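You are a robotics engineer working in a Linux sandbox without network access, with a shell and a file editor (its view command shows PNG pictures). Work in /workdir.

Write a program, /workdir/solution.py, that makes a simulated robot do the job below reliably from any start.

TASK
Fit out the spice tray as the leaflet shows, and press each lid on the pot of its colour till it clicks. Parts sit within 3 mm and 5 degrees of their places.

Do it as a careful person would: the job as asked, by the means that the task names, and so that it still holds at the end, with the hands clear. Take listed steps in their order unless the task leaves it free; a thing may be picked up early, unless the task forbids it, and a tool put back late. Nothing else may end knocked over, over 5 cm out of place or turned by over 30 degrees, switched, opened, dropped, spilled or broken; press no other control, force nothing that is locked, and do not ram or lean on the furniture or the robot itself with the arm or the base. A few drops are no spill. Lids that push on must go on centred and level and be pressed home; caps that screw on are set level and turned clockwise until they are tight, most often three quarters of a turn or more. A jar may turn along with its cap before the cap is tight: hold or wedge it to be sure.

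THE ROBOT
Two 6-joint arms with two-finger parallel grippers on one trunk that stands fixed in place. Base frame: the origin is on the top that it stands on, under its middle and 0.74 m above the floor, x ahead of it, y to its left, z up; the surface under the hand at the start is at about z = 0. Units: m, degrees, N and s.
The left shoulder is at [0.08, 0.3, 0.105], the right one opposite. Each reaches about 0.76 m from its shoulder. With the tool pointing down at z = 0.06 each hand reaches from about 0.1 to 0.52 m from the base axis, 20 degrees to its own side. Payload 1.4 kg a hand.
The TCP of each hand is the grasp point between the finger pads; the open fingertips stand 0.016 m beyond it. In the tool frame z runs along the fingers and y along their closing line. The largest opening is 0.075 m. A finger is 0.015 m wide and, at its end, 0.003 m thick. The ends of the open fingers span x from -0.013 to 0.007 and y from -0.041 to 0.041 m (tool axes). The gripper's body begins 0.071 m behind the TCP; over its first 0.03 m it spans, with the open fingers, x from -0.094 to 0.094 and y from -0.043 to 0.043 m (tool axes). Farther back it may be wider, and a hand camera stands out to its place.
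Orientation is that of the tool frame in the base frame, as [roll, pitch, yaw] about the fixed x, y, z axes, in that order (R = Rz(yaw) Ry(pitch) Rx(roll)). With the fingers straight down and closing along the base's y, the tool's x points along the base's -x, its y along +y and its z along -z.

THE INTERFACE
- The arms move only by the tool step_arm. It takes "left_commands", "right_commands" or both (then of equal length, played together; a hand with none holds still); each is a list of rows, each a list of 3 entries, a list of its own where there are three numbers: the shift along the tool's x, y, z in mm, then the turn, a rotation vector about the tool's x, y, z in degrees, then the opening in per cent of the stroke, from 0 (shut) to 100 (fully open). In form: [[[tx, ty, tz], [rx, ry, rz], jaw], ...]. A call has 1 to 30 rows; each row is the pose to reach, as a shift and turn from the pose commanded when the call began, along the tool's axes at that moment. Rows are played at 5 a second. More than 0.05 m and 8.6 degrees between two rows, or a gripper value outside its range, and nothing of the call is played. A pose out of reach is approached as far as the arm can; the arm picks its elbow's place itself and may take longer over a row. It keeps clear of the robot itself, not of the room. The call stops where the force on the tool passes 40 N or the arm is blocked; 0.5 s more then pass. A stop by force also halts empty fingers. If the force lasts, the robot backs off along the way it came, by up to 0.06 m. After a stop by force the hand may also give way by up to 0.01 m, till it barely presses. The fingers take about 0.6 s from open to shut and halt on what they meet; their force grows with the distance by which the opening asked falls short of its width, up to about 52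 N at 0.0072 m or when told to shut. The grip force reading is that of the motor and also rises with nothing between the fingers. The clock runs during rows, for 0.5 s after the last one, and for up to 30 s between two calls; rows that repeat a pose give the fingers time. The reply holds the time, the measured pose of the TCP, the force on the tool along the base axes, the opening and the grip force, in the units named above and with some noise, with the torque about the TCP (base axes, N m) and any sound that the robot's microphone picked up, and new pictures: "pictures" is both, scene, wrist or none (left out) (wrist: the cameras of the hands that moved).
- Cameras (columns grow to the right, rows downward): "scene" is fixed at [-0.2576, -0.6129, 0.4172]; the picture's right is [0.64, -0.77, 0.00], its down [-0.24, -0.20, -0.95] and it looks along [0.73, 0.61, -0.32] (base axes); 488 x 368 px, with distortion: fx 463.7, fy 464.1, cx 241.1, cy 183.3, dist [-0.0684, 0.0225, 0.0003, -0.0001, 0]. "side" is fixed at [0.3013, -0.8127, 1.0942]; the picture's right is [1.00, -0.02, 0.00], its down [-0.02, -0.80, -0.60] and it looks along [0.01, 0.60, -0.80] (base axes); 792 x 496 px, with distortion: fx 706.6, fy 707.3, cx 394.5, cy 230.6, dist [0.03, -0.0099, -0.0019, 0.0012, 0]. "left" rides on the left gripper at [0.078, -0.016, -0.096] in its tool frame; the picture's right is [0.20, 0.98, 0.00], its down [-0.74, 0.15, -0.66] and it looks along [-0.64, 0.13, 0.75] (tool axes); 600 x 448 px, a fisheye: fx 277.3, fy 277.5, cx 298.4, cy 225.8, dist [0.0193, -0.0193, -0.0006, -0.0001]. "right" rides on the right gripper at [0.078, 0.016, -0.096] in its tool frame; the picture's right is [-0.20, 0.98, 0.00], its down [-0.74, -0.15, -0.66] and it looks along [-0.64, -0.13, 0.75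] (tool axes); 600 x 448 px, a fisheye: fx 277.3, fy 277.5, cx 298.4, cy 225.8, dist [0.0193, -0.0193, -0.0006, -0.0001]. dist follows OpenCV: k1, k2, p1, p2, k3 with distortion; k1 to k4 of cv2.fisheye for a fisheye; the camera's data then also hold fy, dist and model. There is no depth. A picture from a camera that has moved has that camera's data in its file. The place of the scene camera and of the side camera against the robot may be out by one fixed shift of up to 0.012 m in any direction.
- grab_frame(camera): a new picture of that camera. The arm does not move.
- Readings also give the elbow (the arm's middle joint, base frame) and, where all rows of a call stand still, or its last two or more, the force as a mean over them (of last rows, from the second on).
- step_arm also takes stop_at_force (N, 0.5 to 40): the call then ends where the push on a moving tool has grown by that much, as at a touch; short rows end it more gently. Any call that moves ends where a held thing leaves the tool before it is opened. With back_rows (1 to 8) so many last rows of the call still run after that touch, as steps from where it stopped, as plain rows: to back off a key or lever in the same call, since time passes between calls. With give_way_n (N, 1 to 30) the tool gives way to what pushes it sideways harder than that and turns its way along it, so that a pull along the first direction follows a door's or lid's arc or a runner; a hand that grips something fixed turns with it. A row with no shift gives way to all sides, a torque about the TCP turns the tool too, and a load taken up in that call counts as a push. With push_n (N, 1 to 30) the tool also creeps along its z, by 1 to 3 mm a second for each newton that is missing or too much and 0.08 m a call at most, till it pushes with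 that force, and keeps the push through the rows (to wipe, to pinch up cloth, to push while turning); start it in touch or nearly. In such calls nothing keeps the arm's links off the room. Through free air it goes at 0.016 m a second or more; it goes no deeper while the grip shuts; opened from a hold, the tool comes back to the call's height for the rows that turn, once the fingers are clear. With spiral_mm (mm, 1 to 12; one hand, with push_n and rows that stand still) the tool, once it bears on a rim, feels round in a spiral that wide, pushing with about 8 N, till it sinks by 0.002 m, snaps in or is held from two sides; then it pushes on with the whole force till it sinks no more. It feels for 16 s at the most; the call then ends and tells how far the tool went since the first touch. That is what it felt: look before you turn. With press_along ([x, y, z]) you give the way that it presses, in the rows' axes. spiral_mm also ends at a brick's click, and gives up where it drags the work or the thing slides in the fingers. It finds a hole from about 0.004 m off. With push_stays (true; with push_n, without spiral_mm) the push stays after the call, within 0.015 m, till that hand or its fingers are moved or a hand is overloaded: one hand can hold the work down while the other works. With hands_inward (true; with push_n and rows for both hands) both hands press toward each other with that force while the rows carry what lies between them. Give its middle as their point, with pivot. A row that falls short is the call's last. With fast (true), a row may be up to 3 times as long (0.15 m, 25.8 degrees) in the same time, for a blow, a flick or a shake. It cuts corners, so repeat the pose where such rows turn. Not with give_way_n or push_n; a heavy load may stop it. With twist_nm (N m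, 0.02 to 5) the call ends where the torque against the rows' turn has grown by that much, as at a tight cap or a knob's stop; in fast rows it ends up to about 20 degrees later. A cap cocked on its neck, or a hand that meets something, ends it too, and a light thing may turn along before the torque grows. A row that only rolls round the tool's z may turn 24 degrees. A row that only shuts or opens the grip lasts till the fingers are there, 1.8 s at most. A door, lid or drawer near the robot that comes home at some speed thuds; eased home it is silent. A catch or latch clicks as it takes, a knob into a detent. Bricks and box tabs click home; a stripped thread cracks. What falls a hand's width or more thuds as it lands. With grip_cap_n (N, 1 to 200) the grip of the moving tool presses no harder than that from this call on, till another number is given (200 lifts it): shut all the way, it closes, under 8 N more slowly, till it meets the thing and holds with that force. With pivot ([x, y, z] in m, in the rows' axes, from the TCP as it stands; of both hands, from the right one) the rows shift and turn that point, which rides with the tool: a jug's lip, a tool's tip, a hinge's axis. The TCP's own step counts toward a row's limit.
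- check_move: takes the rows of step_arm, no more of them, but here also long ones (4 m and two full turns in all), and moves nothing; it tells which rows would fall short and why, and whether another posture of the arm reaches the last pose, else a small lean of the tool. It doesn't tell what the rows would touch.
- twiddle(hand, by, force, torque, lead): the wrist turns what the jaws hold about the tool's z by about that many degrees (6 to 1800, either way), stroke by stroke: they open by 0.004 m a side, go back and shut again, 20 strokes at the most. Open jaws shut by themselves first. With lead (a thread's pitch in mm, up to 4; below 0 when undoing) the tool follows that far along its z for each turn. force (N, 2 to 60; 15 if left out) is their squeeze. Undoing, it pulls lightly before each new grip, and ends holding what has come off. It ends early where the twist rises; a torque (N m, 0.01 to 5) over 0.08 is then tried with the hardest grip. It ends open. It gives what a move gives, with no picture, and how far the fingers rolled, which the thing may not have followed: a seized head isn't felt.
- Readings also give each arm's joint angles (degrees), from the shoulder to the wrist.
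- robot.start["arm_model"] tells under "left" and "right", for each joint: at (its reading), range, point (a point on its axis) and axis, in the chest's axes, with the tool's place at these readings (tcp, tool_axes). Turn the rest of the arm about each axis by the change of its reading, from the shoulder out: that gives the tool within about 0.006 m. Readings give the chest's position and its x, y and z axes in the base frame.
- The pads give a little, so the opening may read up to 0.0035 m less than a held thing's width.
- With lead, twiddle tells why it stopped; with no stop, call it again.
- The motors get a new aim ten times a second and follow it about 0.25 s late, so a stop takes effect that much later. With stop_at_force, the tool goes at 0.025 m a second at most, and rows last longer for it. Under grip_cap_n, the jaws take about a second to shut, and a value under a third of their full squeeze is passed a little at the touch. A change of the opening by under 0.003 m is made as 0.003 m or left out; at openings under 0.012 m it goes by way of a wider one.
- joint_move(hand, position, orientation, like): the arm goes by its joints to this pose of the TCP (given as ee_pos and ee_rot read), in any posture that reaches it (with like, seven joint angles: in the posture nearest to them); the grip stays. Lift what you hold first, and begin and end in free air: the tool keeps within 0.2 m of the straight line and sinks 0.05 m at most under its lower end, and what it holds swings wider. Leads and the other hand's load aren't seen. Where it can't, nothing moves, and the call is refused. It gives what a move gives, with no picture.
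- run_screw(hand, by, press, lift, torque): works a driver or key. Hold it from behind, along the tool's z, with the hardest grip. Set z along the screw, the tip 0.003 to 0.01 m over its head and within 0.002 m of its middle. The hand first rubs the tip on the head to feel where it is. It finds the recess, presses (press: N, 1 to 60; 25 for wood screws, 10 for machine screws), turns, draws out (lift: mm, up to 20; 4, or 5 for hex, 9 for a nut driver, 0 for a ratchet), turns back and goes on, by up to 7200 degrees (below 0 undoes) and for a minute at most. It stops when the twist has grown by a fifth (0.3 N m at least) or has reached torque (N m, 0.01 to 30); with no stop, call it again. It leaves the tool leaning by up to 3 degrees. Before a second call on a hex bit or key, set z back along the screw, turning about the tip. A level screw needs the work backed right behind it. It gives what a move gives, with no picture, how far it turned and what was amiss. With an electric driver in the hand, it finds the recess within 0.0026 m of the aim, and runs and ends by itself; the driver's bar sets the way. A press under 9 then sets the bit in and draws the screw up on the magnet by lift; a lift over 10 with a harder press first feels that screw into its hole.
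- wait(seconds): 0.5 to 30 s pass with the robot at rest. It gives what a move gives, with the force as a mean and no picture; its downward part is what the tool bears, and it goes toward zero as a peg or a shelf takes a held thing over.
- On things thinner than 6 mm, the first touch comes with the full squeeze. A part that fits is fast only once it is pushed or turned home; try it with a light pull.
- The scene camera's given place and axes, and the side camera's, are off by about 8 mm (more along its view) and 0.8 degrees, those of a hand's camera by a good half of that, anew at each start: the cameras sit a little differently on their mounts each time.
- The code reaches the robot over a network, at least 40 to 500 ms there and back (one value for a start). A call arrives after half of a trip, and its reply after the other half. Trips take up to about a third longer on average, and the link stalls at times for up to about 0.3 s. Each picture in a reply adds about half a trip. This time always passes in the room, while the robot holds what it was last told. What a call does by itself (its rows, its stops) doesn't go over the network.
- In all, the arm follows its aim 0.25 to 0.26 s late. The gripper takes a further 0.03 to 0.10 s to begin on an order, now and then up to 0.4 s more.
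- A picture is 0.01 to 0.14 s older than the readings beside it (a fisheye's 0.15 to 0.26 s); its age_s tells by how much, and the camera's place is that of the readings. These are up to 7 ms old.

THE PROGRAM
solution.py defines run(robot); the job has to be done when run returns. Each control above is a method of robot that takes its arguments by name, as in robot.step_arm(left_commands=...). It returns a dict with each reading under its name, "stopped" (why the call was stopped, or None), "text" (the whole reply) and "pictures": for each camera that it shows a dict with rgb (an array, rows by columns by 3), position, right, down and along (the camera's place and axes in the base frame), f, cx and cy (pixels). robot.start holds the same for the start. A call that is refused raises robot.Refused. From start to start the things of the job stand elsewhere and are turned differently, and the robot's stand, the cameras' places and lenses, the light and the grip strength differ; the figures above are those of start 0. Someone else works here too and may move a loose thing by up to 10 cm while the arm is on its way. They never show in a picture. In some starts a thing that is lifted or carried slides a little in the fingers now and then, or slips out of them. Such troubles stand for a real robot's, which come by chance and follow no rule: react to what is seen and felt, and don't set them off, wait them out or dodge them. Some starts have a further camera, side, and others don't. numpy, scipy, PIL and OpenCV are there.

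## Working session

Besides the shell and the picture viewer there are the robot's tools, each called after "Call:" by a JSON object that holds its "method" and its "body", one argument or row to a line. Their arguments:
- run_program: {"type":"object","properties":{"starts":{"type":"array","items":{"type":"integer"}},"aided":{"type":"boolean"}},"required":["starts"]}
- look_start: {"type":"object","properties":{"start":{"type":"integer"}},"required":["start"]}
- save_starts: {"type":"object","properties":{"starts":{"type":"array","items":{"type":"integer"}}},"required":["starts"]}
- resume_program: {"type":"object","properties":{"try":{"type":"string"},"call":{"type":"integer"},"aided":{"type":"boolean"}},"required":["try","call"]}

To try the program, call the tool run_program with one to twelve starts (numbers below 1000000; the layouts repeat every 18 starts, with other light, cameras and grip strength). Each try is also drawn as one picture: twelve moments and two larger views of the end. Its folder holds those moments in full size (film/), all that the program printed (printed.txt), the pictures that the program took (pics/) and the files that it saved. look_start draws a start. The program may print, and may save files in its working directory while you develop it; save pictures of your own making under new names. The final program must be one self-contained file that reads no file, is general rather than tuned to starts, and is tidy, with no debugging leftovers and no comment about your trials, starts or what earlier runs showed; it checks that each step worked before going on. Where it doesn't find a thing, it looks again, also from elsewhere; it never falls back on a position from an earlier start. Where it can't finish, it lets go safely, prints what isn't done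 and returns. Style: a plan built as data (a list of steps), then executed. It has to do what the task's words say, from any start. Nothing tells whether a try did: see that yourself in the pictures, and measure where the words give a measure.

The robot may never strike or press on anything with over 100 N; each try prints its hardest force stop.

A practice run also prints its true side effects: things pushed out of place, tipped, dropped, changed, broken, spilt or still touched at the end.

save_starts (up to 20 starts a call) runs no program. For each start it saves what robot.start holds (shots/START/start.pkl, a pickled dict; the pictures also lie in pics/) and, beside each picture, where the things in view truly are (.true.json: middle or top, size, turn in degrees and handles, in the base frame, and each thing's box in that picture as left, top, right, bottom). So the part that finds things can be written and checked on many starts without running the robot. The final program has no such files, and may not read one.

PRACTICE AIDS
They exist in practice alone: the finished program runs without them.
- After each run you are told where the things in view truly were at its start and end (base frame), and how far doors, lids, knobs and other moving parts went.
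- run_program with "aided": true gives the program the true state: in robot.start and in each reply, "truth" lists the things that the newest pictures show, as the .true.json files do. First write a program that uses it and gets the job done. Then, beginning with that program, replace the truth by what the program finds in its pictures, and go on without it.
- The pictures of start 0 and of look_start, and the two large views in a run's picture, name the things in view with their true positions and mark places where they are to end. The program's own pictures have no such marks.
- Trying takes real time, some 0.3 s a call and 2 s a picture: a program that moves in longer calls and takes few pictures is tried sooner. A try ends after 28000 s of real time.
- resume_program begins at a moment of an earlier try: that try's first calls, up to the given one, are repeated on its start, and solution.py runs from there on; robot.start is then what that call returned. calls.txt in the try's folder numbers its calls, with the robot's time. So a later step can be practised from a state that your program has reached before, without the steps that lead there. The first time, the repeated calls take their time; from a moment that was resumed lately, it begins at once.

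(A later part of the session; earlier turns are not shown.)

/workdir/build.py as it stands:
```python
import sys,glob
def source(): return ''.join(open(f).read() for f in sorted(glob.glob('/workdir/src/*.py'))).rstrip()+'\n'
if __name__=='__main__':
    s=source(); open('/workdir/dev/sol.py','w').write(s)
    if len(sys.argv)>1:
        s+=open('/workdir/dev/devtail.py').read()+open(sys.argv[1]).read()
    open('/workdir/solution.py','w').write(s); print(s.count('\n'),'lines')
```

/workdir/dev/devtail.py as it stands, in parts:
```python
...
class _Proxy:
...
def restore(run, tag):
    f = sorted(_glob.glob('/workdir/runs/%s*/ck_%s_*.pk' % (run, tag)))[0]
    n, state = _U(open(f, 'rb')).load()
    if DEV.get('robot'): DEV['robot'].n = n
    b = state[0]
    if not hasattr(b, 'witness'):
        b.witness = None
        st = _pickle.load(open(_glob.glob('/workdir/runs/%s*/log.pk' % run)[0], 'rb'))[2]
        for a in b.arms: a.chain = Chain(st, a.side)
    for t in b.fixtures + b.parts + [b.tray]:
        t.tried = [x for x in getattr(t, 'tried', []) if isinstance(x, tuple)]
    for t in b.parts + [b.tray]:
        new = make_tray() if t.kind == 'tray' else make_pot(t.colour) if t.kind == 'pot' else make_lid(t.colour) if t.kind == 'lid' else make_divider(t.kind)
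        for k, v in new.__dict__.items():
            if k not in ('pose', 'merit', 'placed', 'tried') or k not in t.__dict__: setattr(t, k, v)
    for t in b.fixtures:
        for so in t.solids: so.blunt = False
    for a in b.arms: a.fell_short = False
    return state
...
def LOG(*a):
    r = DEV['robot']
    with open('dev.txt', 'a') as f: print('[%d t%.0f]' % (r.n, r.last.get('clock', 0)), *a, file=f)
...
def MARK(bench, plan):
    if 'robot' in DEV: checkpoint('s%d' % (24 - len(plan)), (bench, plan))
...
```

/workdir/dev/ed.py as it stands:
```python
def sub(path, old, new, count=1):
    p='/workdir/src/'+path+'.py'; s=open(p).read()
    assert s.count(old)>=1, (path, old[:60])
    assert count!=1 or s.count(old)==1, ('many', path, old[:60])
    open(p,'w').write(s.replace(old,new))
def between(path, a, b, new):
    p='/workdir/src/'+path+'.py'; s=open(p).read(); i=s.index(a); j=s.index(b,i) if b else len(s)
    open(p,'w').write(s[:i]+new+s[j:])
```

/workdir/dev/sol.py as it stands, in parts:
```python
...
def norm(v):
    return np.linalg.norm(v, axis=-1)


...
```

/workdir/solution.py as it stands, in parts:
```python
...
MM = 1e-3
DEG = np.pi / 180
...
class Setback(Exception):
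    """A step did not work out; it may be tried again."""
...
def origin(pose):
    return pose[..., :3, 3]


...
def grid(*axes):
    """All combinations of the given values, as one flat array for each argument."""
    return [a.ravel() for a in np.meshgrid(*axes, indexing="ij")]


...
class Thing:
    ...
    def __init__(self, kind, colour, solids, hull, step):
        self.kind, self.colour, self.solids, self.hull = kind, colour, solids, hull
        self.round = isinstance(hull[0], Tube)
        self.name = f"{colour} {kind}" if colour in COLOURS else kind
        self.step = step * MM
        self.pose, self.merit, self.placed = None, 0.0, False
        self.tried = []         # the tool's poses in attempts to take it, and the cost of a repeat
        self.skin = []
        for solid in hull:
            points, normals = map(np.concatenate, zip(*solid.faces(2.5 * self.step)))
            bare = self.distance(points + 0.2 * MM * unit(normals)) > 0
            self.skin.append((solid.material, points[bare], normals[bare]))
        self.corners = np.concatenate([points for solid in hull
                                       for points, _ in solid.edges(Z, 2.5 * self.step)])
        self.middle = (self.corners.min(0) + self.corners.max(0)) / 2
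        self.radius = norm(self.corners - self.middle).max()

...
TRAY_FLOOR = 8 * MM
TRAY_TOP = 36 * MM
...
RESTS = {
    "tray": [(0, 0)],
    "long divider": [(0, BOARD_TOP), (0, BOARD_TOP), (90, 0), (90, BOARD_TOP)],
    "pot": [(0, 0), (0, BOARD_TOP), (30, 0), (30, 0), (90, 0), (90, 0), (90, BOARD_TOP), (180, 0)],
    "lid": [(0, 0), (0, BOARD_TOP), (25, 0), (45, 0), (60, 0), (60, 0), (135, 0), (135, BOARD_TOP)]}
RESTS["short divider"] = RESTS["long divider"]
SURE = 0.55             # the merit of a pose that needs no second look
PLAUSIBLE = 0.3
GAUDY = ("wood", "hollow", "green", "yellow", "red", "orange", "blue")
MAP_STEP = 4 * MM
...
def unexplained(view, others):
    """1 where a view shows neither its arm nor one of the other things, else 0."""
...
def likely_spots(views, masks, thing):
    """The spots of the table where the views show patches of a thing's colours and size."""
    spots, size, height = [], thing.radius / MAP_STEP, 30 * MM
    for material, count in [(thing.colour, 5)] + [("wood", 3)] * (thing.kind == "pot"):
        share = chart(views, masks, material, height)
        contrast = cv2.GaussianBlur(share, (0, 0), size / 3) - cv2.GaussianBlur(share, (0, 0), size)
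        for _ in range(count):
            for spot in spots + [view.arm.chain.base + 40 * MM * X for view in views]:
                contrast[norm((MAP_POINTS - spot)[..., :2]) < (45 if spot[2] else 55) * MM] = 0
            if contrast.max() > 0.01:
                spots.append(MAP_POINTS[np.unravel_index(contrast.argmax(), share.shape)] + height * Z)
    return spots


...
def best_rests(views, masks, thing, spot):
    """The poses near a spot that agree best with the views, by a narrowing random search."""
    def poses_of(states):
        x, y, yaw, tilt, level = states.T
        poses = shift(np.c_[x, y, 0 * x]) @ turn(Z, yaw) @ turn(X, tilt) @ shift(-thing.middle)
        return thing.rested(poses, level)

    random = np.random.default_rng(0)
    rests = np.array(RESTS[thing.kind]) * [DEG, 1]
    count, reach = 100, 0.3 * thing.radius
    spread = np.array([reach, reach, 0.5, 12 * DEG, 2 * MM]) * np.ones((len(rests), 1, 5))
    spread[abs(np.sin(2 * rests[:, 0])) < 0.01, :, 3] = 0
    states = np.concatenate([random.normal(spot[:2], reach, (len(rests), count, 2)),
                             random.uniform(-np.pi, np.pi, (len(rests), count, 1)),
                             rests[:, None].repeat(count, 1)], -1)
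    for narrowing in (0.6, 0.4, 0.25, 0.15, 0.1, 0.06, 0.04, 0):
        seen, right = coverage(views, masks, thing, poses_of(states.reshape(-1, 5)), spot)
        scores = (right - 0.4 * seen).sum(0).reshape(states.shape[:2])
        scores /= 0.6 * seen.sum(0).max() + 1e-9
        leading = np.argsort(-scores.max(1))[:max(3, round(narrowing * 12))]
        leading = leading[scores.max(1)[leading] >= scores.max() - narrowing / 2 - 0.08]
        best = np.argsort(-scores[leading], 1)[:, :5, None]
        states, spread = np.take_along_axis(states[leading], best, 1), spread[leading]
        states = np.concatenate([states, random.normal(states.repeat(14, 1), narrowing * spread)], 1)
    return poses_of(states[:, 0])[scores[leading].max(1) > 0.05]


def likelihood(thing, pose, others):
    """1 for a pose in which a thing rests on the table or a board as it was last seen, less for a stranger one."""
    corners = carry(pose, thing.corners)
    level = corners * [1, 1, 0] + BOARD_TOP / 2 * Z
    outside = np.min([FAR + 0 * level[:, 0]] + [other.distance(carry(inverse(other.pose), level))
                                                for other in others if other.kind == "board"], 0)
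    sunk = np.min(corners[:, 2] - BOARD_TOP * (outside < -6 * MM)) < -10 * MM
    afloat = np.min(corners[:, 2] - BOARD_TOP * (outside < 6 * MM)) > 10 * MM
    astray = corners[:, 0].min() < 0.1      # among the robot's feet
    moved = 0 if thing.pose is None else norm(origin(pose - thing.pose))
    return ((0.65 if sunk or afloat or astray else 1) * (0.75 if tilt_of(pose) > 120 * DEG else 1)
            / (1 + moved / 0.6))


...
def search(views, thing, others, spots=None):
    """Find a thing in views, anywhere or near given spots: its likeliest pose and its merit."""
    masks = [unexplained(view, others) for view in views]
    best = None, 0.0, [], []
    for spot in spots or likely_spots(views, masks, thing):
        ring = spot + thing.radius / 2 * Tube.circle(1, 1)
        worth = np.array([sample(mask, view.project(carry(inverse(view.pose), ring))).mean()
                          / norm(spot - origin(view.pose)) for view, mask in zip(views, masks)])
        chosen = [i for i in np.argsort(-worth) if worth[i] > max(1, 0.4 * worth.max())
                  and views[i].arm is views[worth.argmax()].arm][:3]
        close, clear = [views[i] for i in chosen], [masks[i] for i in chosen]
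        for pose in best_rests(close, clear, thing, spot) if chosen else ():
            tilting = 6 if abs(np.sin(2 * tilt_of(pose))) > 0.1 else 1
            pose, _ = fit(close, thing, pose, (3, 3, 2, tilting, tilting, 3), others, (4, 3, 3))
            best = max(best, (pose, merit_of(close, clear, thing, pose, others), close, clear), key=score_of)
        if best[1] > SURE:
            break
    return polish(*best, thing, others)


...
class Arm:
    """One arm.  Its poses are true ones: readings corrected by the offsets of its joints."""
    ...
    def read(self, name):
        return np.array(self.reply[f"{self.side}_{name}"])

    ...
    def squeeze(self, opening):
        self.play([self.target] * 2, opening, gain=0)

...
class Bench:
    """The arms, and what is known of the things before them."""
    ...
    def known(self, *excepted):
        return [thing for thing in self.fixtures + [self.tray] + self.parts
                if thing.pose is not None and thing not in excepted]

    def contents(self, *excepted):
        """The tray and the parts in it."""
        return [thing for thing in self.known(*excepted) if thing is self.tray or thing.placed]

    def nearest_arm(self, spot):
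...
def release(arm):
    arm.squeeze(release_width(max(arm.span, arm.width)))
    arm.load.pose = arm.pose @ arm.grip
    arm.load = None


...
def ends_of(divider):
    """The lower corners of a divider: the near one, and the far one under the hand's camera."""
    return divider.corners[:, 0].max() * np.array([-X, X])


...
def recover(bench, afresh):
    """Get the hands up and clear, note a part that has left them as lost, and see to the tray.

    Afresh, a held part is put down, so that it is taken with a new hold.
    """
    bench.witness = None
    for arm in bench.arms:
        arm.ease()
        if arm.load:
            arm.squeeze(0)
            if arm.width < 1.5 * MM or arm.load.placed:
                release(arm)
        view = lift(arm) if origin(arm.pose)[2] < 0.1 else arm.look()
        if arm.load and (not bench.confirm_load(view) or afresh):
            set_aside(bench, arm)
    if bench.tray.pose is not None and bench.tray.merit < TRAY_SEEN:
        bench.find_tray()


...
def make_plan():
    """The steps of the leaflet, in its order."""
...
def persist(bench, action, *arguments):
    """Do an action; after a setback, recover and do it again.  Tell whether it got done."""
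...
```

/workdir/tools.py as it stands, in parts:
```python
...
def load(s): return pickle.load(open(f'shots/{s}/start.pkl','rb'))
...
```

```bash
cd /workdir; grep -v "tray tray\|load black\|confirm\|placed" runs/035_start57/dev.txt | cut -c1-120 | tail -n +8
```

```text
[374 t799] measure [-0.56  1.2   7.31  0.07  0.17  0.05] F [-0.6 -0.7 -0.2]
[376 t803] measure [0.28 1.14 9.   0.03 0.02 0.03] F [-0.4 -0.1 -0.6]
[378 t806] measure [0.2  0.72 8.16 0.2  0.01 0.05] F [ 0.7  0.  -1. ]
[379 t809] press 2 [0.4 0.3 2.6] False [-0.09  0.22 -3.63  0.16 -0.19 -0.01]
[380 t810] measure [-3.84  0.23  4.25 -0.18  4.09  0.06] F [1.  1.4 3.6]
[386 t819] measure [ 2.03 -0.21  6.85  0.07 -0.14 -0.12] F [-0.7  0.4 -0.3]
[389 t823] measure [-0.05 -1.15  9.13 -0.02 -0.17 -0.2 ] F [ 0.8 -0.4  1. ]
[394 t830] measure [-0.12 -1.15  9.51 -0.03 -0.12 -0.17] F [-0.3 -0.7 -0.1]
[396 t834] measure [ 0.59 -0.83  7.84 -0.1  -0.14 -0.13] F [-0.9 -0.4 -0.2]
[397 t837] press 2 [0.7 0.  4.1] False [-0.26  0.03  0.26 -0.17  0.08 -0.04]
[398 t838] measure [2.8  0.24 0.63 0.25 0.14 0.22] F [0.4 0.  3.5]
[399 t843] press 21 [ 0.3 -1.  21.5] True [6.7  1.22 5.4  0.07 1.99 0.05]
[400 t847] press 2 [ 0.4 -0.7  4.3] False [ 0.09  0.97  2.18 -0.01  0.58 -0.13]
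[401 t848] MISS black lid [-3.3  3.3  0. ] [ 0.9 -0.4  2.4]
[411 t860] press 2 [-0.1  0.2  1.7] False [ 1.81 -0.2  -0.83  0.27  0.4  -0.1 ]
[412 t862] MISS black lid [-2.12  1.24  0.  ] [ 0.6 -1.1  2.2]
[419 t871] press 2 [-0.8 -0.8  2.1] False [ 0.11 -0.49  0.25  0.04  0.4   0.09]
[420 t872] MISS black lid [-0.29 -0.51  0.  ] [-0.7 -0.1  1.7]
[423 t878] checkpoint s16
```

```bash
cd /workdir && cat > dev/t_slid.py <<'EOF'
import re,glob,sys,os
import numpy as np
for d in sorted(glob.glob('/workdir/runs/0[2-9]*')):
    run=os.path.basename(d)
    if int(run[:3])<int(sys.argv[1]) or not os.path.exists(d+'/dev.txt'): continue
    t0=None;k=0;o=[]
    for l in open(d+'/dev.txt'):
        m=re.match(r'\[(\d+) t(\d+)\] (.*)',l)
        if not m: continue
        if m[3].startswith('grasp miss'): t0=int(m[2]); k+=1; j=0
        g=re.match(r'load (.*) [lr] moved \[(.*?)\].*\[(.*)\]',m[3])
        if g and t0:
            v=np.array(g[2].split(),float); j+=1
            if np.linalg.norm(v[:3])>3.5 or abs(v[4])>7: o.append('%s#%d call %s +%ds(%d) %s s%s'%(g[1],k,m[1],int(m[2])-t0,j,v[[0,2,4]],g[3]))
        if 'left the tool' in l or 'slipped' in l or 'not in the hand' in l: o.append('OUT #%d call %s +%ds'%(k,m[1],int(m[2])-t0))
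    if o: print(run,*o,sep='\n   ')
EOF
python dev/t_slid.py 29
```

```text
029_start52
   short divider#3 call 217 +2s(1) [ 1.7 -4.2  1.5] s0.94
   short divider#4 call 247 +2s(1) [-1.5  4.2  1.9] s0.85
   short divider#4 call 264 +-738s(8) [ -1.6  -4.8 -14.3] s0.35
   short divider#4 call 268 +-738s(9) [-3.5  0.6  3.3] s0.79
   short divider#4 call 272 +-738s(10) [-1.1 -6.9 -8.5] s0.5
029_start54
   long divider#1 call 22 +1s(1) [-0.3  3.9 -0. ] s0.93
   short divider#2 call 68 +6s(2) [2.3 3.6 5.1] s0.78
   short divider#3 call 125 +-267s(9) [ -2.   -6.6 -11.9] s0.44
   short divider#3 call 133 +-267s(11) [ -0.9  -5.3 -10.9] s0.4
030_start67
   black lid#16 call 415 +13s(5) [ 0.3 -0.7 -9. ] s0.57
   black lid#16 call 417 +16s(6) [ 0.3 -0.8  9.4] s0.68
   orange lid#18 call 462 +30s(9) [ 0.6  1.7 17.5] s0.59
030_start69
   short divider#2 call 72 +-148s(9) [0.5 3.6 0.1] s0.72
   black lid#14 call 460 +1s(1) [-2.1 -1.4 10.7] s0.71
032_start74
   short divider#2 call 56 +2s(1) [-1.5  4.6  2.3] s0.83
   OUT #5 call 144 +3s
   orange lid#15 call 373 +6s(2) [ 1.2 -0.9 -7.4] s0.67
032_start76
   black pot#7 call 177 +9s(2) [ 4.1  4.4 14.4] s0.7
032_start85
   short divider#3 call 90 +1s(1) [-3.5  4.7 -2.7] s0.76
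   green lid#13 call 325 +1s(1) [-3.   2.4 -0.7] s0.61
   green lid#13 call 341 +29s(8) [  3.4   1.  -26.1] s0.64
032_start87
   green pot#5 call 142 +1s(1) [ 3.6  8.6 25.9] s0.48
032_start89
   red pot#8 call 229 +9s(4) [ 2.2 -4.  18. ] s0.59
   green lid#13 call 375 +1s(1) [ 2.5 -2.5  0.1] s0.72
033_start57
   black lid#15 call 548 +80s(17) [ 0.5  0.1 15.2] s0.46
033_start62
   short divider#3 call 88 +1s(1) [-3.5  3.1 -1.3] s0.91
033_start63
   short divider#3 call 106 +1s(1) [-1.4  5.7  3.1] s0.78
033_start64
   short divider#2 call 63 +1s(1) [-2.6  2.6 -3.1] s0.91
   green lid#10 call 246 +14s(5) [ 1.4 -2.5 -8.2] s0.66
033_start65
   blue lid#15 call 407 +8s(3) [ 0.3  0.5 -8.3] s0.72
033_start68
   green lid#13 call 330 +2s(1) [ 4.5 -3.9 -0.8] s0.63
034_start57
   black lid#1 call 394 +55s(12) [ 3.6 -0.6 -8.5] s0.59
   black lid#1 call 400 +67s(13) [-2.9 -0.7 16.3] s0.65
```

```bash
cd /workdir && cat > dev/t_moved.py <<'EOF'
import re,glob,sys,os
import numpy as np
for d in sorted(glob.glob('/workdir/runs/0[2-9]*')):
    run=os.path.basename(d)
    if int(run[:3])<int(sys.argv[1]) or not os.path.exists(d+'/dev.txt'): continue
    pos={};o=[];held=set()
    for l in open(d+'/dev.txt'):
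        m=re.match(r'\[(\d+) t(\d+)\] (.*)',l)
        if not m: continue
        g=re.match(r'(stock|find) (.*) \[(.*?)\] tilt (\d+) \[(.*)\]',m[3])
        h=re.match(r'load (.*) [lr] moved',m[3])
        if h: held.add(h[1])
        if g and g[2] not in held and float(g[5])>.4:
            p=np.array(g[3].split(),float)
            if g[2] in pos and np.linalg.norm(p-pos[g[2]][0])>25 and not (g[2]=='short divider' and g[1]=='stock'): o.append('%s t%s %s->%s tilt %s->%s'%(g[2],m[2],pos[g[2]][0],p,pos[g[2]][1],g[4]))
            pos[g[2]]=p,g[4]
        if 'SETBACK' in l and ('divider is not where' in l or 'tray' in l): o.append(l.strip()[:70])
    if o: print(run,*o[:4],sep='\n   ')
EOF
python dev/t_moved.py 25
```

```text
025_start36
   [55 t194] SETBACK the long divider is not where it was
   [60 t209] SETBACK the long divider is not where it was
   orange pot t472 [ 308. -343.   39.]->[278. 299.   9.] tilt 1->180
   orange pot t512 [278. 299.   9.]->[ 308. -344.   39.] tilt 180->1
025_start41
   [21 t91] SETBACK the long divider is not where it was
   [27 t108] SETBACK the long divider is not where it was
   [70 t216] SETBACK the short divider is not where it was
026_start45
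   [40 t148] SETBACK the short divider is not where it was
   short divider t159 [495. 302.  32.]->[404. 304.  33.] tilt 0->0
026_start47
   [196 t465] SETBACK the tray is not where it was
   [202 t488] SETBACK the tray is not in sight
   [207 t505] SETBACK the tray is not in sight
   [213 t524] SETBACK the tray is not in sight
029_start48
   green lid t489 [286. 209.  27.]->[292. 284.  26.] tilt 0->7
029_start54
   yellow lid t828 [243.  94.  30.]->[294. 164.  32.] tilt 1->0
029_start55
   [16 t48] SETBACK the sightings of the tray do not agree
   [36 t105] SETBACK the sightings of the tray do not agree
   [56 t163] SETBACK the sightings of the tray do not agree
030_start56
   [26 t0] SETBACK the tray is not clearly seen
   [36 t0] SETBACK the tray is not clearly seen
   [46 t0] SETBACK the tray is not clearly seen
   [66 t0] SETBACK the tray is not clearly seen
030_start69
   orange lid t950 [405. 309.  29.]->[318. 267.  29.] tilt 2->1
030_start71
   black pot t631 [ 58. 191.  25.]->[ 273. -187.   31.] tilt 90->31
032_start77
   [172 t354] SETBACK the tray is not where it was
   [184 t390] SETBACK the tray is not where it was
032_start85
   short divider t156 [347. 250.  39.]->[435. 251.  31.] tilt 1->1
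032_start87
   green lid t791 [339. 208.  25.]->[422. 198.  27.] tilt 6->4
032_start89
   short divider t179 [464. 270.  34.]->[417. 300.  32.] tilt 1->1
   [99 t238] SETBACK the short divider is not where it was
   black lid t873 [254. 275.  29.]->[344. 239.  28.] tilt 4->3
033_start64
   red lid t557 [393. 102.  30.]->[369. 154.  30.] tilt 1->1
033_start65
   green lid t437 [327. 211.  24.]->[377. 227.  30.] tilt 5->7
033_start68
   [18 t63] SETBACK the tray has been moved meanwhile
```

```bash
cd /workdir && cat > /tmp/e4.py <<'EOF'
import sys; sys.path.insert(0,'/workdir/dev')
from ed import *
sub('b_shapes','''        self.pose, self.merit, self.placed = None, 0.0, False
''','''        self.pose, self.merit = None, 0.0
        self.placed = kind == "tray"    # whether it is the tray or has its place in it
        self.dropped = False            # whether it has fallen, and so may lie in or on the tray
''')
sub('h_bench','''        return [thing for thing in self.known(*excepted) if thing is self.tray or thing.placed]
''','''        return [thing for thing in self.known(*excepted) if thing.placed]
''')
sub('d_search','''RESTS["short divider"] = RESTS["long divider"]
''','''RESTS["short divider"] = RESTS["long divider"]
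TRAY_LEVELS = (TRAY_FLOOR, 24 * MM, TRAY_TOP, 47 * MM)      # what a dropped thing may rest on, besides
''')
sub('d_search','''thing.radius / MAP_STEP, 30 * MM
''','''thing.radius / MAP_STEP, (45 if thing.dropped else 30) * MM
''')
sub('d_search','''    rests = np.array(RESTS[thing.kind]) * [DEG, 1]
''','''    rests = np.array(RESTS[thing.kind]) * [DEG, 1]
    if thing.dropped:
        rests = np.r_[rests, np.stack(grid(np.unique(rests[:, 0]), TRAY_LEVELS), -1)]
''')
sub('d_search','''(outside < 6 * MM)) > 10 * MM
''','''(outside < 6 * MM)) > 10 * MM and not thing.dropped
''')
sub('d_search','''    masks = [unexplained(view, others) for view in views]
    best =''','''    masks = [unexplained(view, [other for other in others if not (thing.dropped and other.placed)])
             for view in views]
    best =''')
sub('i_skills','''            if arm.width < 1.5 * MM or arm.load.placed:
                release(arm)
''','''            arm.load.dropped = arm.width < 1.5 * MM
            if arm.load.dropped or arm.load.placed:
                release(arm)
''')
sub('i_skills','''    """The lower corners of a divider: the near one, and the far one under the hand's camera."""''','''    """The lower corners of a divider: the one near the hand's camera, and the far one."""''')
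EOF
python /tmp/e4.py
python - <<'EOF'
p='/workdir/dev/devtail.py'; s=open(p).read()
s=s.replace("""        t.tried = [x for""","""        t.dropped = getattr(t, 'dropped', False); t.placed = t.placed or t.kind == 'tray'
        t.tried = [x for""")
open(p,'w').write(s)
EOF
cat > dev/x_chaos.py <<'EOF'

_rng = np.random.default_rng(); _follow = Arm.follow; _seen = set(); KINDS = ('pot', 'lid'); SHARE = 0.45
def _drop(self, route, opening=None, look=False, gain=1.0, pace=1.0):
    part = self.load
    if part and part.kind in KINDS and id(part) not in _seen and not part.placed and len(route) > 10:
        _seen.add(id(part))
        if _rng.random() < SHARE:
            k = min(int(len(route) * _rng.uniform(0.2, 1.15)), len(route))
            _follow(self, route[:k], opening, False, gain, pace)
            LOG('DROP', part.name, k, origin(self.pose @ self.grip) / MM); print('DROP', part.name, k)
            self.squeeze(self.span + 10 * MM); self.squeeze(0)
            raise Setback('test drop')
    return _follow(self, route, opening, look, gain, pace)
Arm.follow = _drop
def _go(robot):
    global TRIES
    TRIES = 4
    plan = make_plan(); bench = Bench(robot, list(dict.fromkeys(step.part for step in plan)))
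    if persist(bench, Bench.survey):
        MARK(bench, plan); bad = set()
        while len(plan) > 6:
            st = plan[0]
            if st.base not in bad and not persist(bench, st.skill, st):
                bad.add(st.part); print('GAVE UP', st.part.name); LOG('GAVEUP', st.part.name); persist(bench, withdraw)
                if not st.part.round: break
            plan.pop(0); MARK(bench, plan)
    persist(bench, withdraw)
def run(robot): _go(_Proxy(robot))
EOF
python build.py dev/x_chaos.py; python -c "import ast;ast.parse(open('/workdir/solution.py').read())"
```

```text
2221 lines
```

Call:
{"method": "run_program", "body": {
  "starts": [90,93,97,99,100,102]
}}

```text
start 90: the program ran to its end; ended at 1304 s after 567 calls; force stops 0; side effects: none; picture: runs/036_start90/film.png
truly, at the start (base frame, m): spice tray middle [0.348, -0.04, 0.018], turned -90.0 degrees; long divider middle [0.446, 0.205, 0.032], turned -90.0 degrees; short divider middle [0.403, 0.205, 0.032], turned -90.0 degrees; short divider middle [0.489, 0.205, 0.032], turned -90.0 degrees; red spice pot middle [0.332, -0.187, 0.039], turned 176.0 degrees; yellow spice pot middle [0.489, -0.358, 0.039], turned 177.0 degrees; green spice pot middle [0.235, -0.241, 0.021], turned 114.0 degrees; blue spice pot middle [0.347, -0.399, 0.039], turned 8.0 degrees; orange spice pot middle [0.3, -0.338, 0.039], turned 162.0 degrees; black spice pot middle [0.373, -0.248, 0.039], turned -83.0 degrees; red pot lid middle [0.348, 0.091, 0.03], turned 81.0 degrees; yellow pot lid middle [0.231, 0.095, 0.03], turned 169.0 degrees; green pot lid middle [0.465, 0.056, 0.012], turned -142.0 degrees; blue pot lid middle [0.369, 0.311, 0.03], turned -132.0 degrees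; orange pot lid middle [0.27, 0.297, 0.03], turned -104.0 degrees; black pot lid middle [0.236, 0.217, 0.03], turned 63.0 degrees
truly, at the end (base frame, m): spice tray middle [0.348, -0.04, 0.018], turned -90.0 degrees; long divider middle [0.348, -0.041, 0.022], turned -90.0 degrees; short divider middle [0.348, -0.069, 0.022], turned 0.0 degrees; short divider middle [0.348, -0.012, 0.022], turned 0.0 degrees; red spice pot middle [0.376, 0.016, 0.029], turned -158.0 degrees; yellow spice pot middle [0.375, -0.04, 0.029], turned -114.0 degrees; green spice pot middle [0.374, -0.096, 0.029], turned 138.0 degrees; blue spice pot middle [0.319, 0.017, 0.029], turned 66.0 degrees; orange spice pot middle [0.321, -0.04, 0.029], turned -179.0 degrees; black spice pot middle [0.32, -0.098, 0.029], turned 53.0 degrees; red pot lid middle [0.376, 0.016, 0.056], turned -83.0 degrees; yellow pot lid middle [0.306, 0.065, 0.013], turned -121.0 degrees; green pot lid middle [0.374, -0.096, 0.056], turned -134.0 degrees; blue pot lid middle [0.319, 0.017, 0.056], turned 158.0 degrees; orange pot lid middle [0.321, -0.04, 0.056], turned -150.0 degrees; black pot lid middle [0.32, -0.098, 0.056], turned 74.0 degrees
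DROP orange pot 10
setback: test drop
DROP yellow lid 11
setback: test drop
setback: the yellow lid is not where it was
setback: the yellow lid lies otherwise than it seemed
setback: the yellow lid is not where it was
GAVE UP yellow lid
DROP red lid 17
setback: test drop
DROP orange lid 6
setback: test drop
DROP blue lid 15
setback: test drop

start 93: the program ran to its end; ended at 898 s after 472 calls; force stops 0; side effects: none; picture: runs/036_start93/film.png
truly, at the start (base frame, m): spice tray middle [0.405, 0.084, 0.018], turned 7.0 degrees; long divider middle [0.446, 0.305, 0.032], turned -90.0 degrees; short divider middle [0.403, 0.305, 0.032], turned -90.0 degrees; short divider middle [0.489, 0.305, 0.032], turned -90.0 degrees; red spice pot middle [0.231, -0.154, 0.021], turned 117.0 degrees; yellow spice pot middle [0.493, -0.074, 0.028], turned -7.0 degrees; green spice pot middle [0.307, -0.16, 0.039], turned 81.0 degrees; blue spice pot middle [0.34, -0.272, 0.039], turned 177.0 degrees; orange spice pot middle [0.302, -0.038, 0.028], turned 104.0 degrees; black spice pot middle [0.23, -0.229, 0.021], turned -12.0 degrees; red pot lid middle [0.362, 0.229, 0.03], turned -94.0 degrees; yellow pot lid middle [0.251, 0.235, 0.03], turned 47.0 degrees; green pot lid middle [0.325, 0.303, 0.03], turned -76.0 degrees; blue pot lid middle [0.324, 0.394, 0.03], turned 6.0 degrees; orange pot lid middle [0.262, 0.381, 0.03], turned -90.0 degrees; black pot lid middle [0.262, 0.305, 0.03], turned -90.0 degrees
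truly, at the end (base frame, m): spice tray middle [0.405, 0.084, 0.018], turned 7.0 degrees; long divider middle [0.405, 0.084, 0.022], turned -173.0 degrees; short divider middle [0.433, 0.087, 0.022], turned -83.0 degrees; short divider middle [0.377, 0.081, 0.022], turned 97.0 degrees; red spice pot middle [0.347, 0.105, 0.029], turned 124.0 degrees; yellow spice pot middle [0.402, 0.113, 0.029], turned 19.0 degrees; green spice pot middle [0.457, 0.119, 0.029], turned 104.0 degrees; blue spice pot middle [0.353, 0.051, 0.029], turned -137.0 degrees; orange spice pot middle [0.408, 0.057, 0.029], turned 32.0 degrees; black spice pot middle [0.463, 0.064, 0.029], turned 139.0 degrees; red pot lid middle [0.347, 0.105, 0.056], turned -173.0 degrees; yellow pot lid middle [0.402, 0.113, 0.056], turned 38.0 degrees; green pot lid middle [0.457, 0.119, 0.056], turned -122.0 degrees; blue pot lid middle [0.353, 0.051, 0.056], turned -55.0 degrees; orange pot lid middle [0.408, 0.057, 0.056], turned -143.0 degrees; black pot lid middle [0.463, 0.064, 0.056], turned -140.0 degrees
DROP black pot 8
setback: test drop
DROP green lid 23
setback: test drop

start 97: the program ran to its end; ended at 1371 s after 688 calls; force stops 0; side effects: none; picture: runs/036_start97/film.png
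truly, at the start (base frame, m): spice tray middle [0.33, 0.062, 0.018], turned -101.0 degrees; long divider middle [0.446, 0.305, 0.032], turned -90.0 degrees; short divider middle [0.403, 0.305, 0.032], turned -90.0 degrees; short divider middle [0.489, 0.305, 0.032], turned -90.0 degrees; red spice pot middle [0.241, -0.12, 0.028], turned -146.0 degrees; yellow spice pot middle [0.419, -0.286, 0.039], turned 11.0 degrees; green spice pot middle [0.455, -0.041, 0.028], turned -27.0 degrees; blue spice pot middle [0.286, -0.298, 0.039], turned 167.0 degrees; orange spice pot middle [0.301, -0.204, 0.039], turned 94.0 degrees; black spice pot middle [0.421, -0.128, 0.039], turned -48.0 degrees; red pot lid middle [0.469, 0.17, 0.019], turned 39.0 degrees; yellow pot lid middle [0.25, 0.208, 0.03], turned 79.0 degrees; green pot lid middle [0.322, 0.32, 0.03], turned 87.0 degrees; blue pot lid middle [0.31, 0.436, 0.021], turned -155.0 degrees; orange pot lid middle [0.216, 0.389, 0.021], turned -106.0 degrees; black pot lid middle [0.253, 0.277, 0.03], turned -25.0 degrees
truly, at the end (base frame, m): spice tray middle [0.331, 0.062, 0.018], turned -100.0 degrees; long divider middle [0.331, 0.062, 0.022], turned -100.0 degrees; short divider middle [0.326, 0.035, 0.022], turned 170.0 degrees; short divider middle [0.336, 0.089, 0.022], turned 170.0 degrees; red spice pot middle [0.368, 0.113, 0.029], turned -41.0 degrees; yellow spice pot middle [0.359, 0.058, 0.029], turned 61.0 degrees; green spice pot middle [0.348, 0.003, 0.029], turned 128.0 degrees; blue spice pot middle [0.312, 0.123, 0.029], turned -157.0 degrees; orange spice pot middle [0.304, 0.067, 0.029], turned -172.0 degrees; black spice pot middle [0.293, 0.012, 0.029], turned 59.0 degrees; red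 pot lid middle [0.368, 0.113, 0.056], turned -155.0 degrees; yellow pot lid middle [0.359, 0.058, 0.056], turned -126.0 degrees; green pot lid middle [0.348, 0.003, 0.056], turned -52.0 degrees; blue pot lid middle [0.312, 0.123, 0.056], turned 102.0 degrees; orange pot lid middle [0.304, 0.067, 0.056], turned 37.0 degrees; black pot lid middle [0.293, 0.012, 0.056], turned 4.0 degrees
DROP green pot 4
setback: test drop
DROP yellow pot 23
setback: test drop
setback: the red pot is not where it was
DROP red pot 20
setback: test drop
DROP green lid 21
setback: test drop
DROP yellow lid 7
setback: test drop
DROP red lid 16
setback: test drop

start 99: the program ran to its end; ended at 1448 s after 570 calls; force stops 0; side effects: none; picture: runs/036_start99/film.png
truly, at the start (base frame, m): spice tray middle [0.373, 0.044, 0.018], turned -176.0 degrees; long divider middle [0.446, 0.305, 0.032], turned -90.0 degrees; short divider middle [0.403, 0.305, 0.032], turned -90.0 degrees; short divider middle [0.489, 0.305, 0.032], turned -90.0 degrees; red spice pot middle [0.302, -0.199, 0.039], turned -168.0 degrees; yellow spice pot middle [0.504, -0.278, 0.021], turned -10.0 degrees; green spice pot middle [0.231, -0.076, 0.021], turned 4.0 degrees; blue spice pot middle [0.31, -0.289, 0.039], turned -162.0 degrees; orange spice pot middle [0.295, -0.093, 0.039], turned -3.0 degrees; black spice pot middle [0.433, -0.207, 0.039], turned -145.0 degrees; red pot lid middle [0.341, 0.16, 0.012], turned -4.0 degrees; yellow pot lid middle [0.412, 0.165, 0.016], turned 86.0 degrees; green pot lid middle [0.349, 0.245, 0.03], turned 44.0 degrees; blue pot lid middle [0.382, 0.405, 0.03], turned -117.0 degrees; orange pot lid middle [0.284, 0.412, 0.03],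 turned 89.0 degrees; black pot lid middle [0.217, 0.231, 0.022], turned -106.0 degrees
truly, at the end (base frame, m): spice tray middle [0.373, 0.043, 0.018], turned -176.0 degrees; long divider middle [0.373, 0.043, 0.022], turned -176.0 degrees; short divider middle [0.401, 0.045, 0.022], turned 94.0 degrees; short divider middle [0.345, 0.041, 0.022], turned 94.0 degrees; red spice pot middle [0.317, 0.071, 0.029], turned -155.0 degrees; yellow spice pot middle [0.371, 0.071, 0.029], turned 25.0 degrees; green spice pot middle [0.427, 0.075, 0.029], turned -12.0 degrees; blue spice pot middle [0.318, 0.012, 0.029], turned -33.0 degrees; orange spice pot middle [0.376, 0.016, 0.029], turned 22.0 degrees; black spice pot middle [0.429, 0.018, 0.029], turned -105.0 degrees; red pot lid middle [0.333, 0.163, 0.013], turned -14.0 degrees; yellow pot lid middle [0.371, 0.071, 0.056], turned 42.0 degrees; green pot lid middle [0.427, 0.075, 0.056], turned 4.0 degrees; blue pot lid middle [0.318, 0.012, 0.056], turned 65.0 degrees; orange pot lid middle [0.376, 0.016, 0.056], turned 20.0 degrees; black pot lid middle [0.429, 0.018, 0.056], turned 74.0 degrees
setback: the green lid is not where it was
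DROP red lid 13
setback: test drop
setback: the red lid is not in sight
setback: the red lid is not in sight
setback: the red lid is not in sight
GAVE UP red lid
DROP orange lid 14
setback: test drop
DROP blue lid 20
setback: test drop

start 100: the program ran to its end; ended at 726 s after 448 calls; force stops 0; side effects: none; picture: runs/036_start100/film.png
truly, at the start (base frame, m): spice tray middle [0.28, -0.041, 0.018], turned 3.0 degrees; long divider middle [0.446, 0.205, 0.032], turned -90.0 degrees; short divider middle [0.403, 0.205, 0.032], turned -90.0 degrees; short divider middle [0.489, 0.205, 0.032], turned -90.0 degrees; red spice pot middle [0.413, -0.235, 0.039], turned 176.0 degrees; yellow spice pot middle [0.507, -0.384, 0.021], turned 28.0 degrees; green spice pot middle [0.407, -0.301, 0.039], turned 178.0 degrees; blue spice pot middle [0.345, -0.39, 0.039], turned 165.0 degrees; orange spice pot middle [0.231, -0.169, 0.021], turned 146.0 degrees; black spice pot middle [0.234, -0.268, 0.021], turned 104.0 degrees; red pot lid middle [0.379, 0.103, 0.03], turned -101.0 degrees; yellow pot lid middle [0.29, 0.106, 0.03], turned 115.0 degrees; green pot lid middle [0.338, 0.205, 0.03], turned -90.0 degrees; blue pot lid middle [0.302, 0.283, 0.03], turned -168.0 degrees; orange pot lid middle [0.218, 0.331, 0.021], turned -104.0 degrees; black pot lid middle [0.23, 0.198, 0.03], turned 46.0 degrees
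truly, at the end (base frame, m): spice tray middle [0.279, -0.042, 0.018], turned 5.0 degrees; long divider middle [0.279, -0.042, 0.022], turned 5.0 degrees; short divider middle [0.307, -0.04, 0.022], turned -85.0 degrees; short divider middle [0.251, -0.045, 0.022], turned -85.0 degrees; red spice pot middle [0.22, -0.019, 0.029], turned 12.0 degrees; yellow spice pot middle [0.277, -0.014, 0.029], turned 67.0 degrees; green spice pot middle [0.331, -0.01, 0.029], turned -96.0 degrees; blue spice pot middle [0.225, -0.074, 0.029], turned -44.0 degrees; orange spice pot middle [0.281, -0.07, 0.029], turned 86.0 degrees; black spice pot middle [0.336, -0.064, 0.029], turned 122.0 degrees; red pot lid middle [0.22, -0.019, 0.056], turned -141.0 degrees; yellow pot lid middle [0.277, -0.014, 0.056], turned 98.0 degrees; green pot lid middle [0.331, -0.01, 0.056], turned -119.0 degrees; blue pot lid middle [0.225, -0.074, 0.056], turned 131.0 degrees; orange pot lid middle [0.281, -0.07, 0.056], turned 137.0 degrees; black pot lid middle [0.336, -0.064, 0.056], turned -6.0 degrees
DROP black pot 16
setback: test drop
DROP blue lid 12
setback: test drop

start 102: the program ran to its end; ended at 1505 s after 657 calls; force stops 0; side effects: none; picture: runs/036_start102/film.png
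truly, at the start (base frame, m): spice tray middle [0.273, -0.036, 0.018], turned -1.0 degrees; long divider middle [0.396, 0.205, 0.032], turned -90.0 degrees; short divider middle [0.353, 0.205, 0.032], turned -90.0 degrees; short divider middle [0.439, 0.205, 0.032], turned -90.0 degrees; red spice pot middle [0.409, -0.348, 0.039], turned -88.0 degrees; yellow spice pot middle [0.442, -0.194, 0.021], turned 95.0 degrees; green spice pot middle [0.322, -0.176, 0.039], turned 157.0 degrees; blue spice pot middle [0.252, -0.403, 0.039], turned 72.0 degrees; orange spice pot middle [0.182, -0.233, 0.021], turned -57.0 degrees; black spice pot middle [0.396, -0.289, 0.039], turned -84.0 degrees; red pot lid middle [0.283, 0.09, 0.03], turned -94.0 degrees; yellow pot lid middle [0.167, 0.141, 0.022], turned 35.0 degrees; green pot lid middle [0.288, 0.205, 0.03], turned -90.0 degrees; blue pot lid middle [0.293, 0.337, 0.021], turned -72.0 degrees; orange pot lid middle [0.369, 0.338, 0.02], turned 128.0 degrees; black pot lid middle [0.212, 0.205, 0.03], turned -90.0 degrees
truly, at the end (base frame, m): spice tray middle [0.275, -0.037, 0.018], turned -1.0 degrees; long divider middle [0.276, -0.037, 0.022], turned -1.0 degrees; short divider middle [0.304, -0.038, 0.022], turned -91.0 degrees; short divider middle [0.248, -0.037, 0.022], turned -91.0 degrees; red spice pot middle [0.22, -0.007, 0.029], turned -160.0 degrees; yellow spice pot middle [0.28, -0.013, 0.029], turned 115.0 degrees; green spice pot middle [0.332, -0.01, 0.029], turned -135.0 degrees; blue spice pot middle [0.219, -0.064, 0.029], turned -151.0 degrees; orange spice pot middle [0.275, -0.066, 0.029], turned -90.0 degrees; black spice pot middle [0.331, -0.066, 0.029], turned -25.0 degrees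; red pot lid middle [0.22, -0.007, 0.056], turned -25.0 degrees; yellow pot lid middle [0.28, -0.013, 0.056], turned 156.0 degrees; green pot lid middle [0.332, -0.01, 0.056], turned -132.0 degrees; blue pot lid middle [0.304, 0.048, 0.013], turned -162.0 degrees; orange pot lid middle [0.275, -0.066, 0.056], turned 34.0 degrees; black pot lid middle [0.331, -0.066, 0.056], turned -139.0 degrees
DROP yellow pot 10
setback: test drop
DROP red pot 21
setback: test drop
DROP black pot 5
setback: test drop
DROP blue pot 23
setback: test drop
DROP green lid 16
setback: test drop
DROP yellow lid 20
setback: test drop
DROP red lid 10
setback: test drop
DROP blue lid 19
setback: test drop
setback: the blue lid is not where it was
setback: the blue lid is not where it was
setback: the blue lid is not where it was
GAVE UP blue lid
```

```bash
cd /workdir; ls; wc -l src/*.py; for s in 90 99 102; do echo == $s; grep -n 'DROP' runs/036_start$s/dev.txt | cut -c1-200; tail -5 runs/036_start$s/printed.txt | cut -c1-250; done
```

```text
build.py
dev
pics
runs
shots
solution.py
src
src_bak5
src_bak6
src_bak7
src_bak8
start0
tools.py
  191 src/a_geometry.py
  243 src/b_shapes.py
  221 src/c_vision.py
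  216 src/d_search.py
  222 src/e_arm.py
   51 src/f_calibration.py
  204 src/g_planning.py
  276 src/h_bench.py
  427 src/i_skills.py
   51 src/j_plan.py
 2102 total
== 90
261:[203 t473] DROP orange pot 10 [ 358.62 -236.79   87.03]
357:[323 t724] DROP yellow lid 11 [319.14  42.07  89.58]
388:[381 t888] DROP red lid 17 [378.34  42.71  93.57]
480:[483 t1141] DROP orange lid 6 [326.25 251.46  89.23]
518:[522 t1220] DROP blue lid 15 [381.6  115.45  95.56]
setback: test drop
DROP orange lid 6
setback: test drop
DROP blue lid 15
setback: test drop
== 99
339:[303 t689] DROP red lid 13 [332.16 107.94  94.48]
436:[496 t1302] DROP orange lid 14 [411.46 208.31  87.88]
474:[535 t1375] DROP blue lid 20 [348.08  43.56  93.91]
GAVE UP red lid
DROP orange lid 14
setback: test drop
DROP blue lid 20
setback: test drop
== 102
194:[152 t358] DROP yellow pot 10 [ 382.89 -116.26   94.84]
240:[218 t553] DROP red pot 21 [237.31 -13.35  82.94]
265:[255 t630] DROP black pot 5 [ 395.63 -257.92   85.76]
307:[310 t745] DROP blue pot 23 [212.84 -64.44  47.95]
340:[360 t888] DROP green lid 16 [337.68  62.4   83.95]
386:[412 t992] DROP yellow lid 20 [267.49   1.22  87.58]
431:[465 t1098] DROP red lid 10 [259.39  50.26  98.12]
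561:[594 t1320] DROP blue lid 19 [276.96   3.48  94.05]
setback: test drop
setback: the blue lid is not where it was
setback: the blue lid is not where it was
setback: the blue lid is not where it was
GAVE UP blue lid
```

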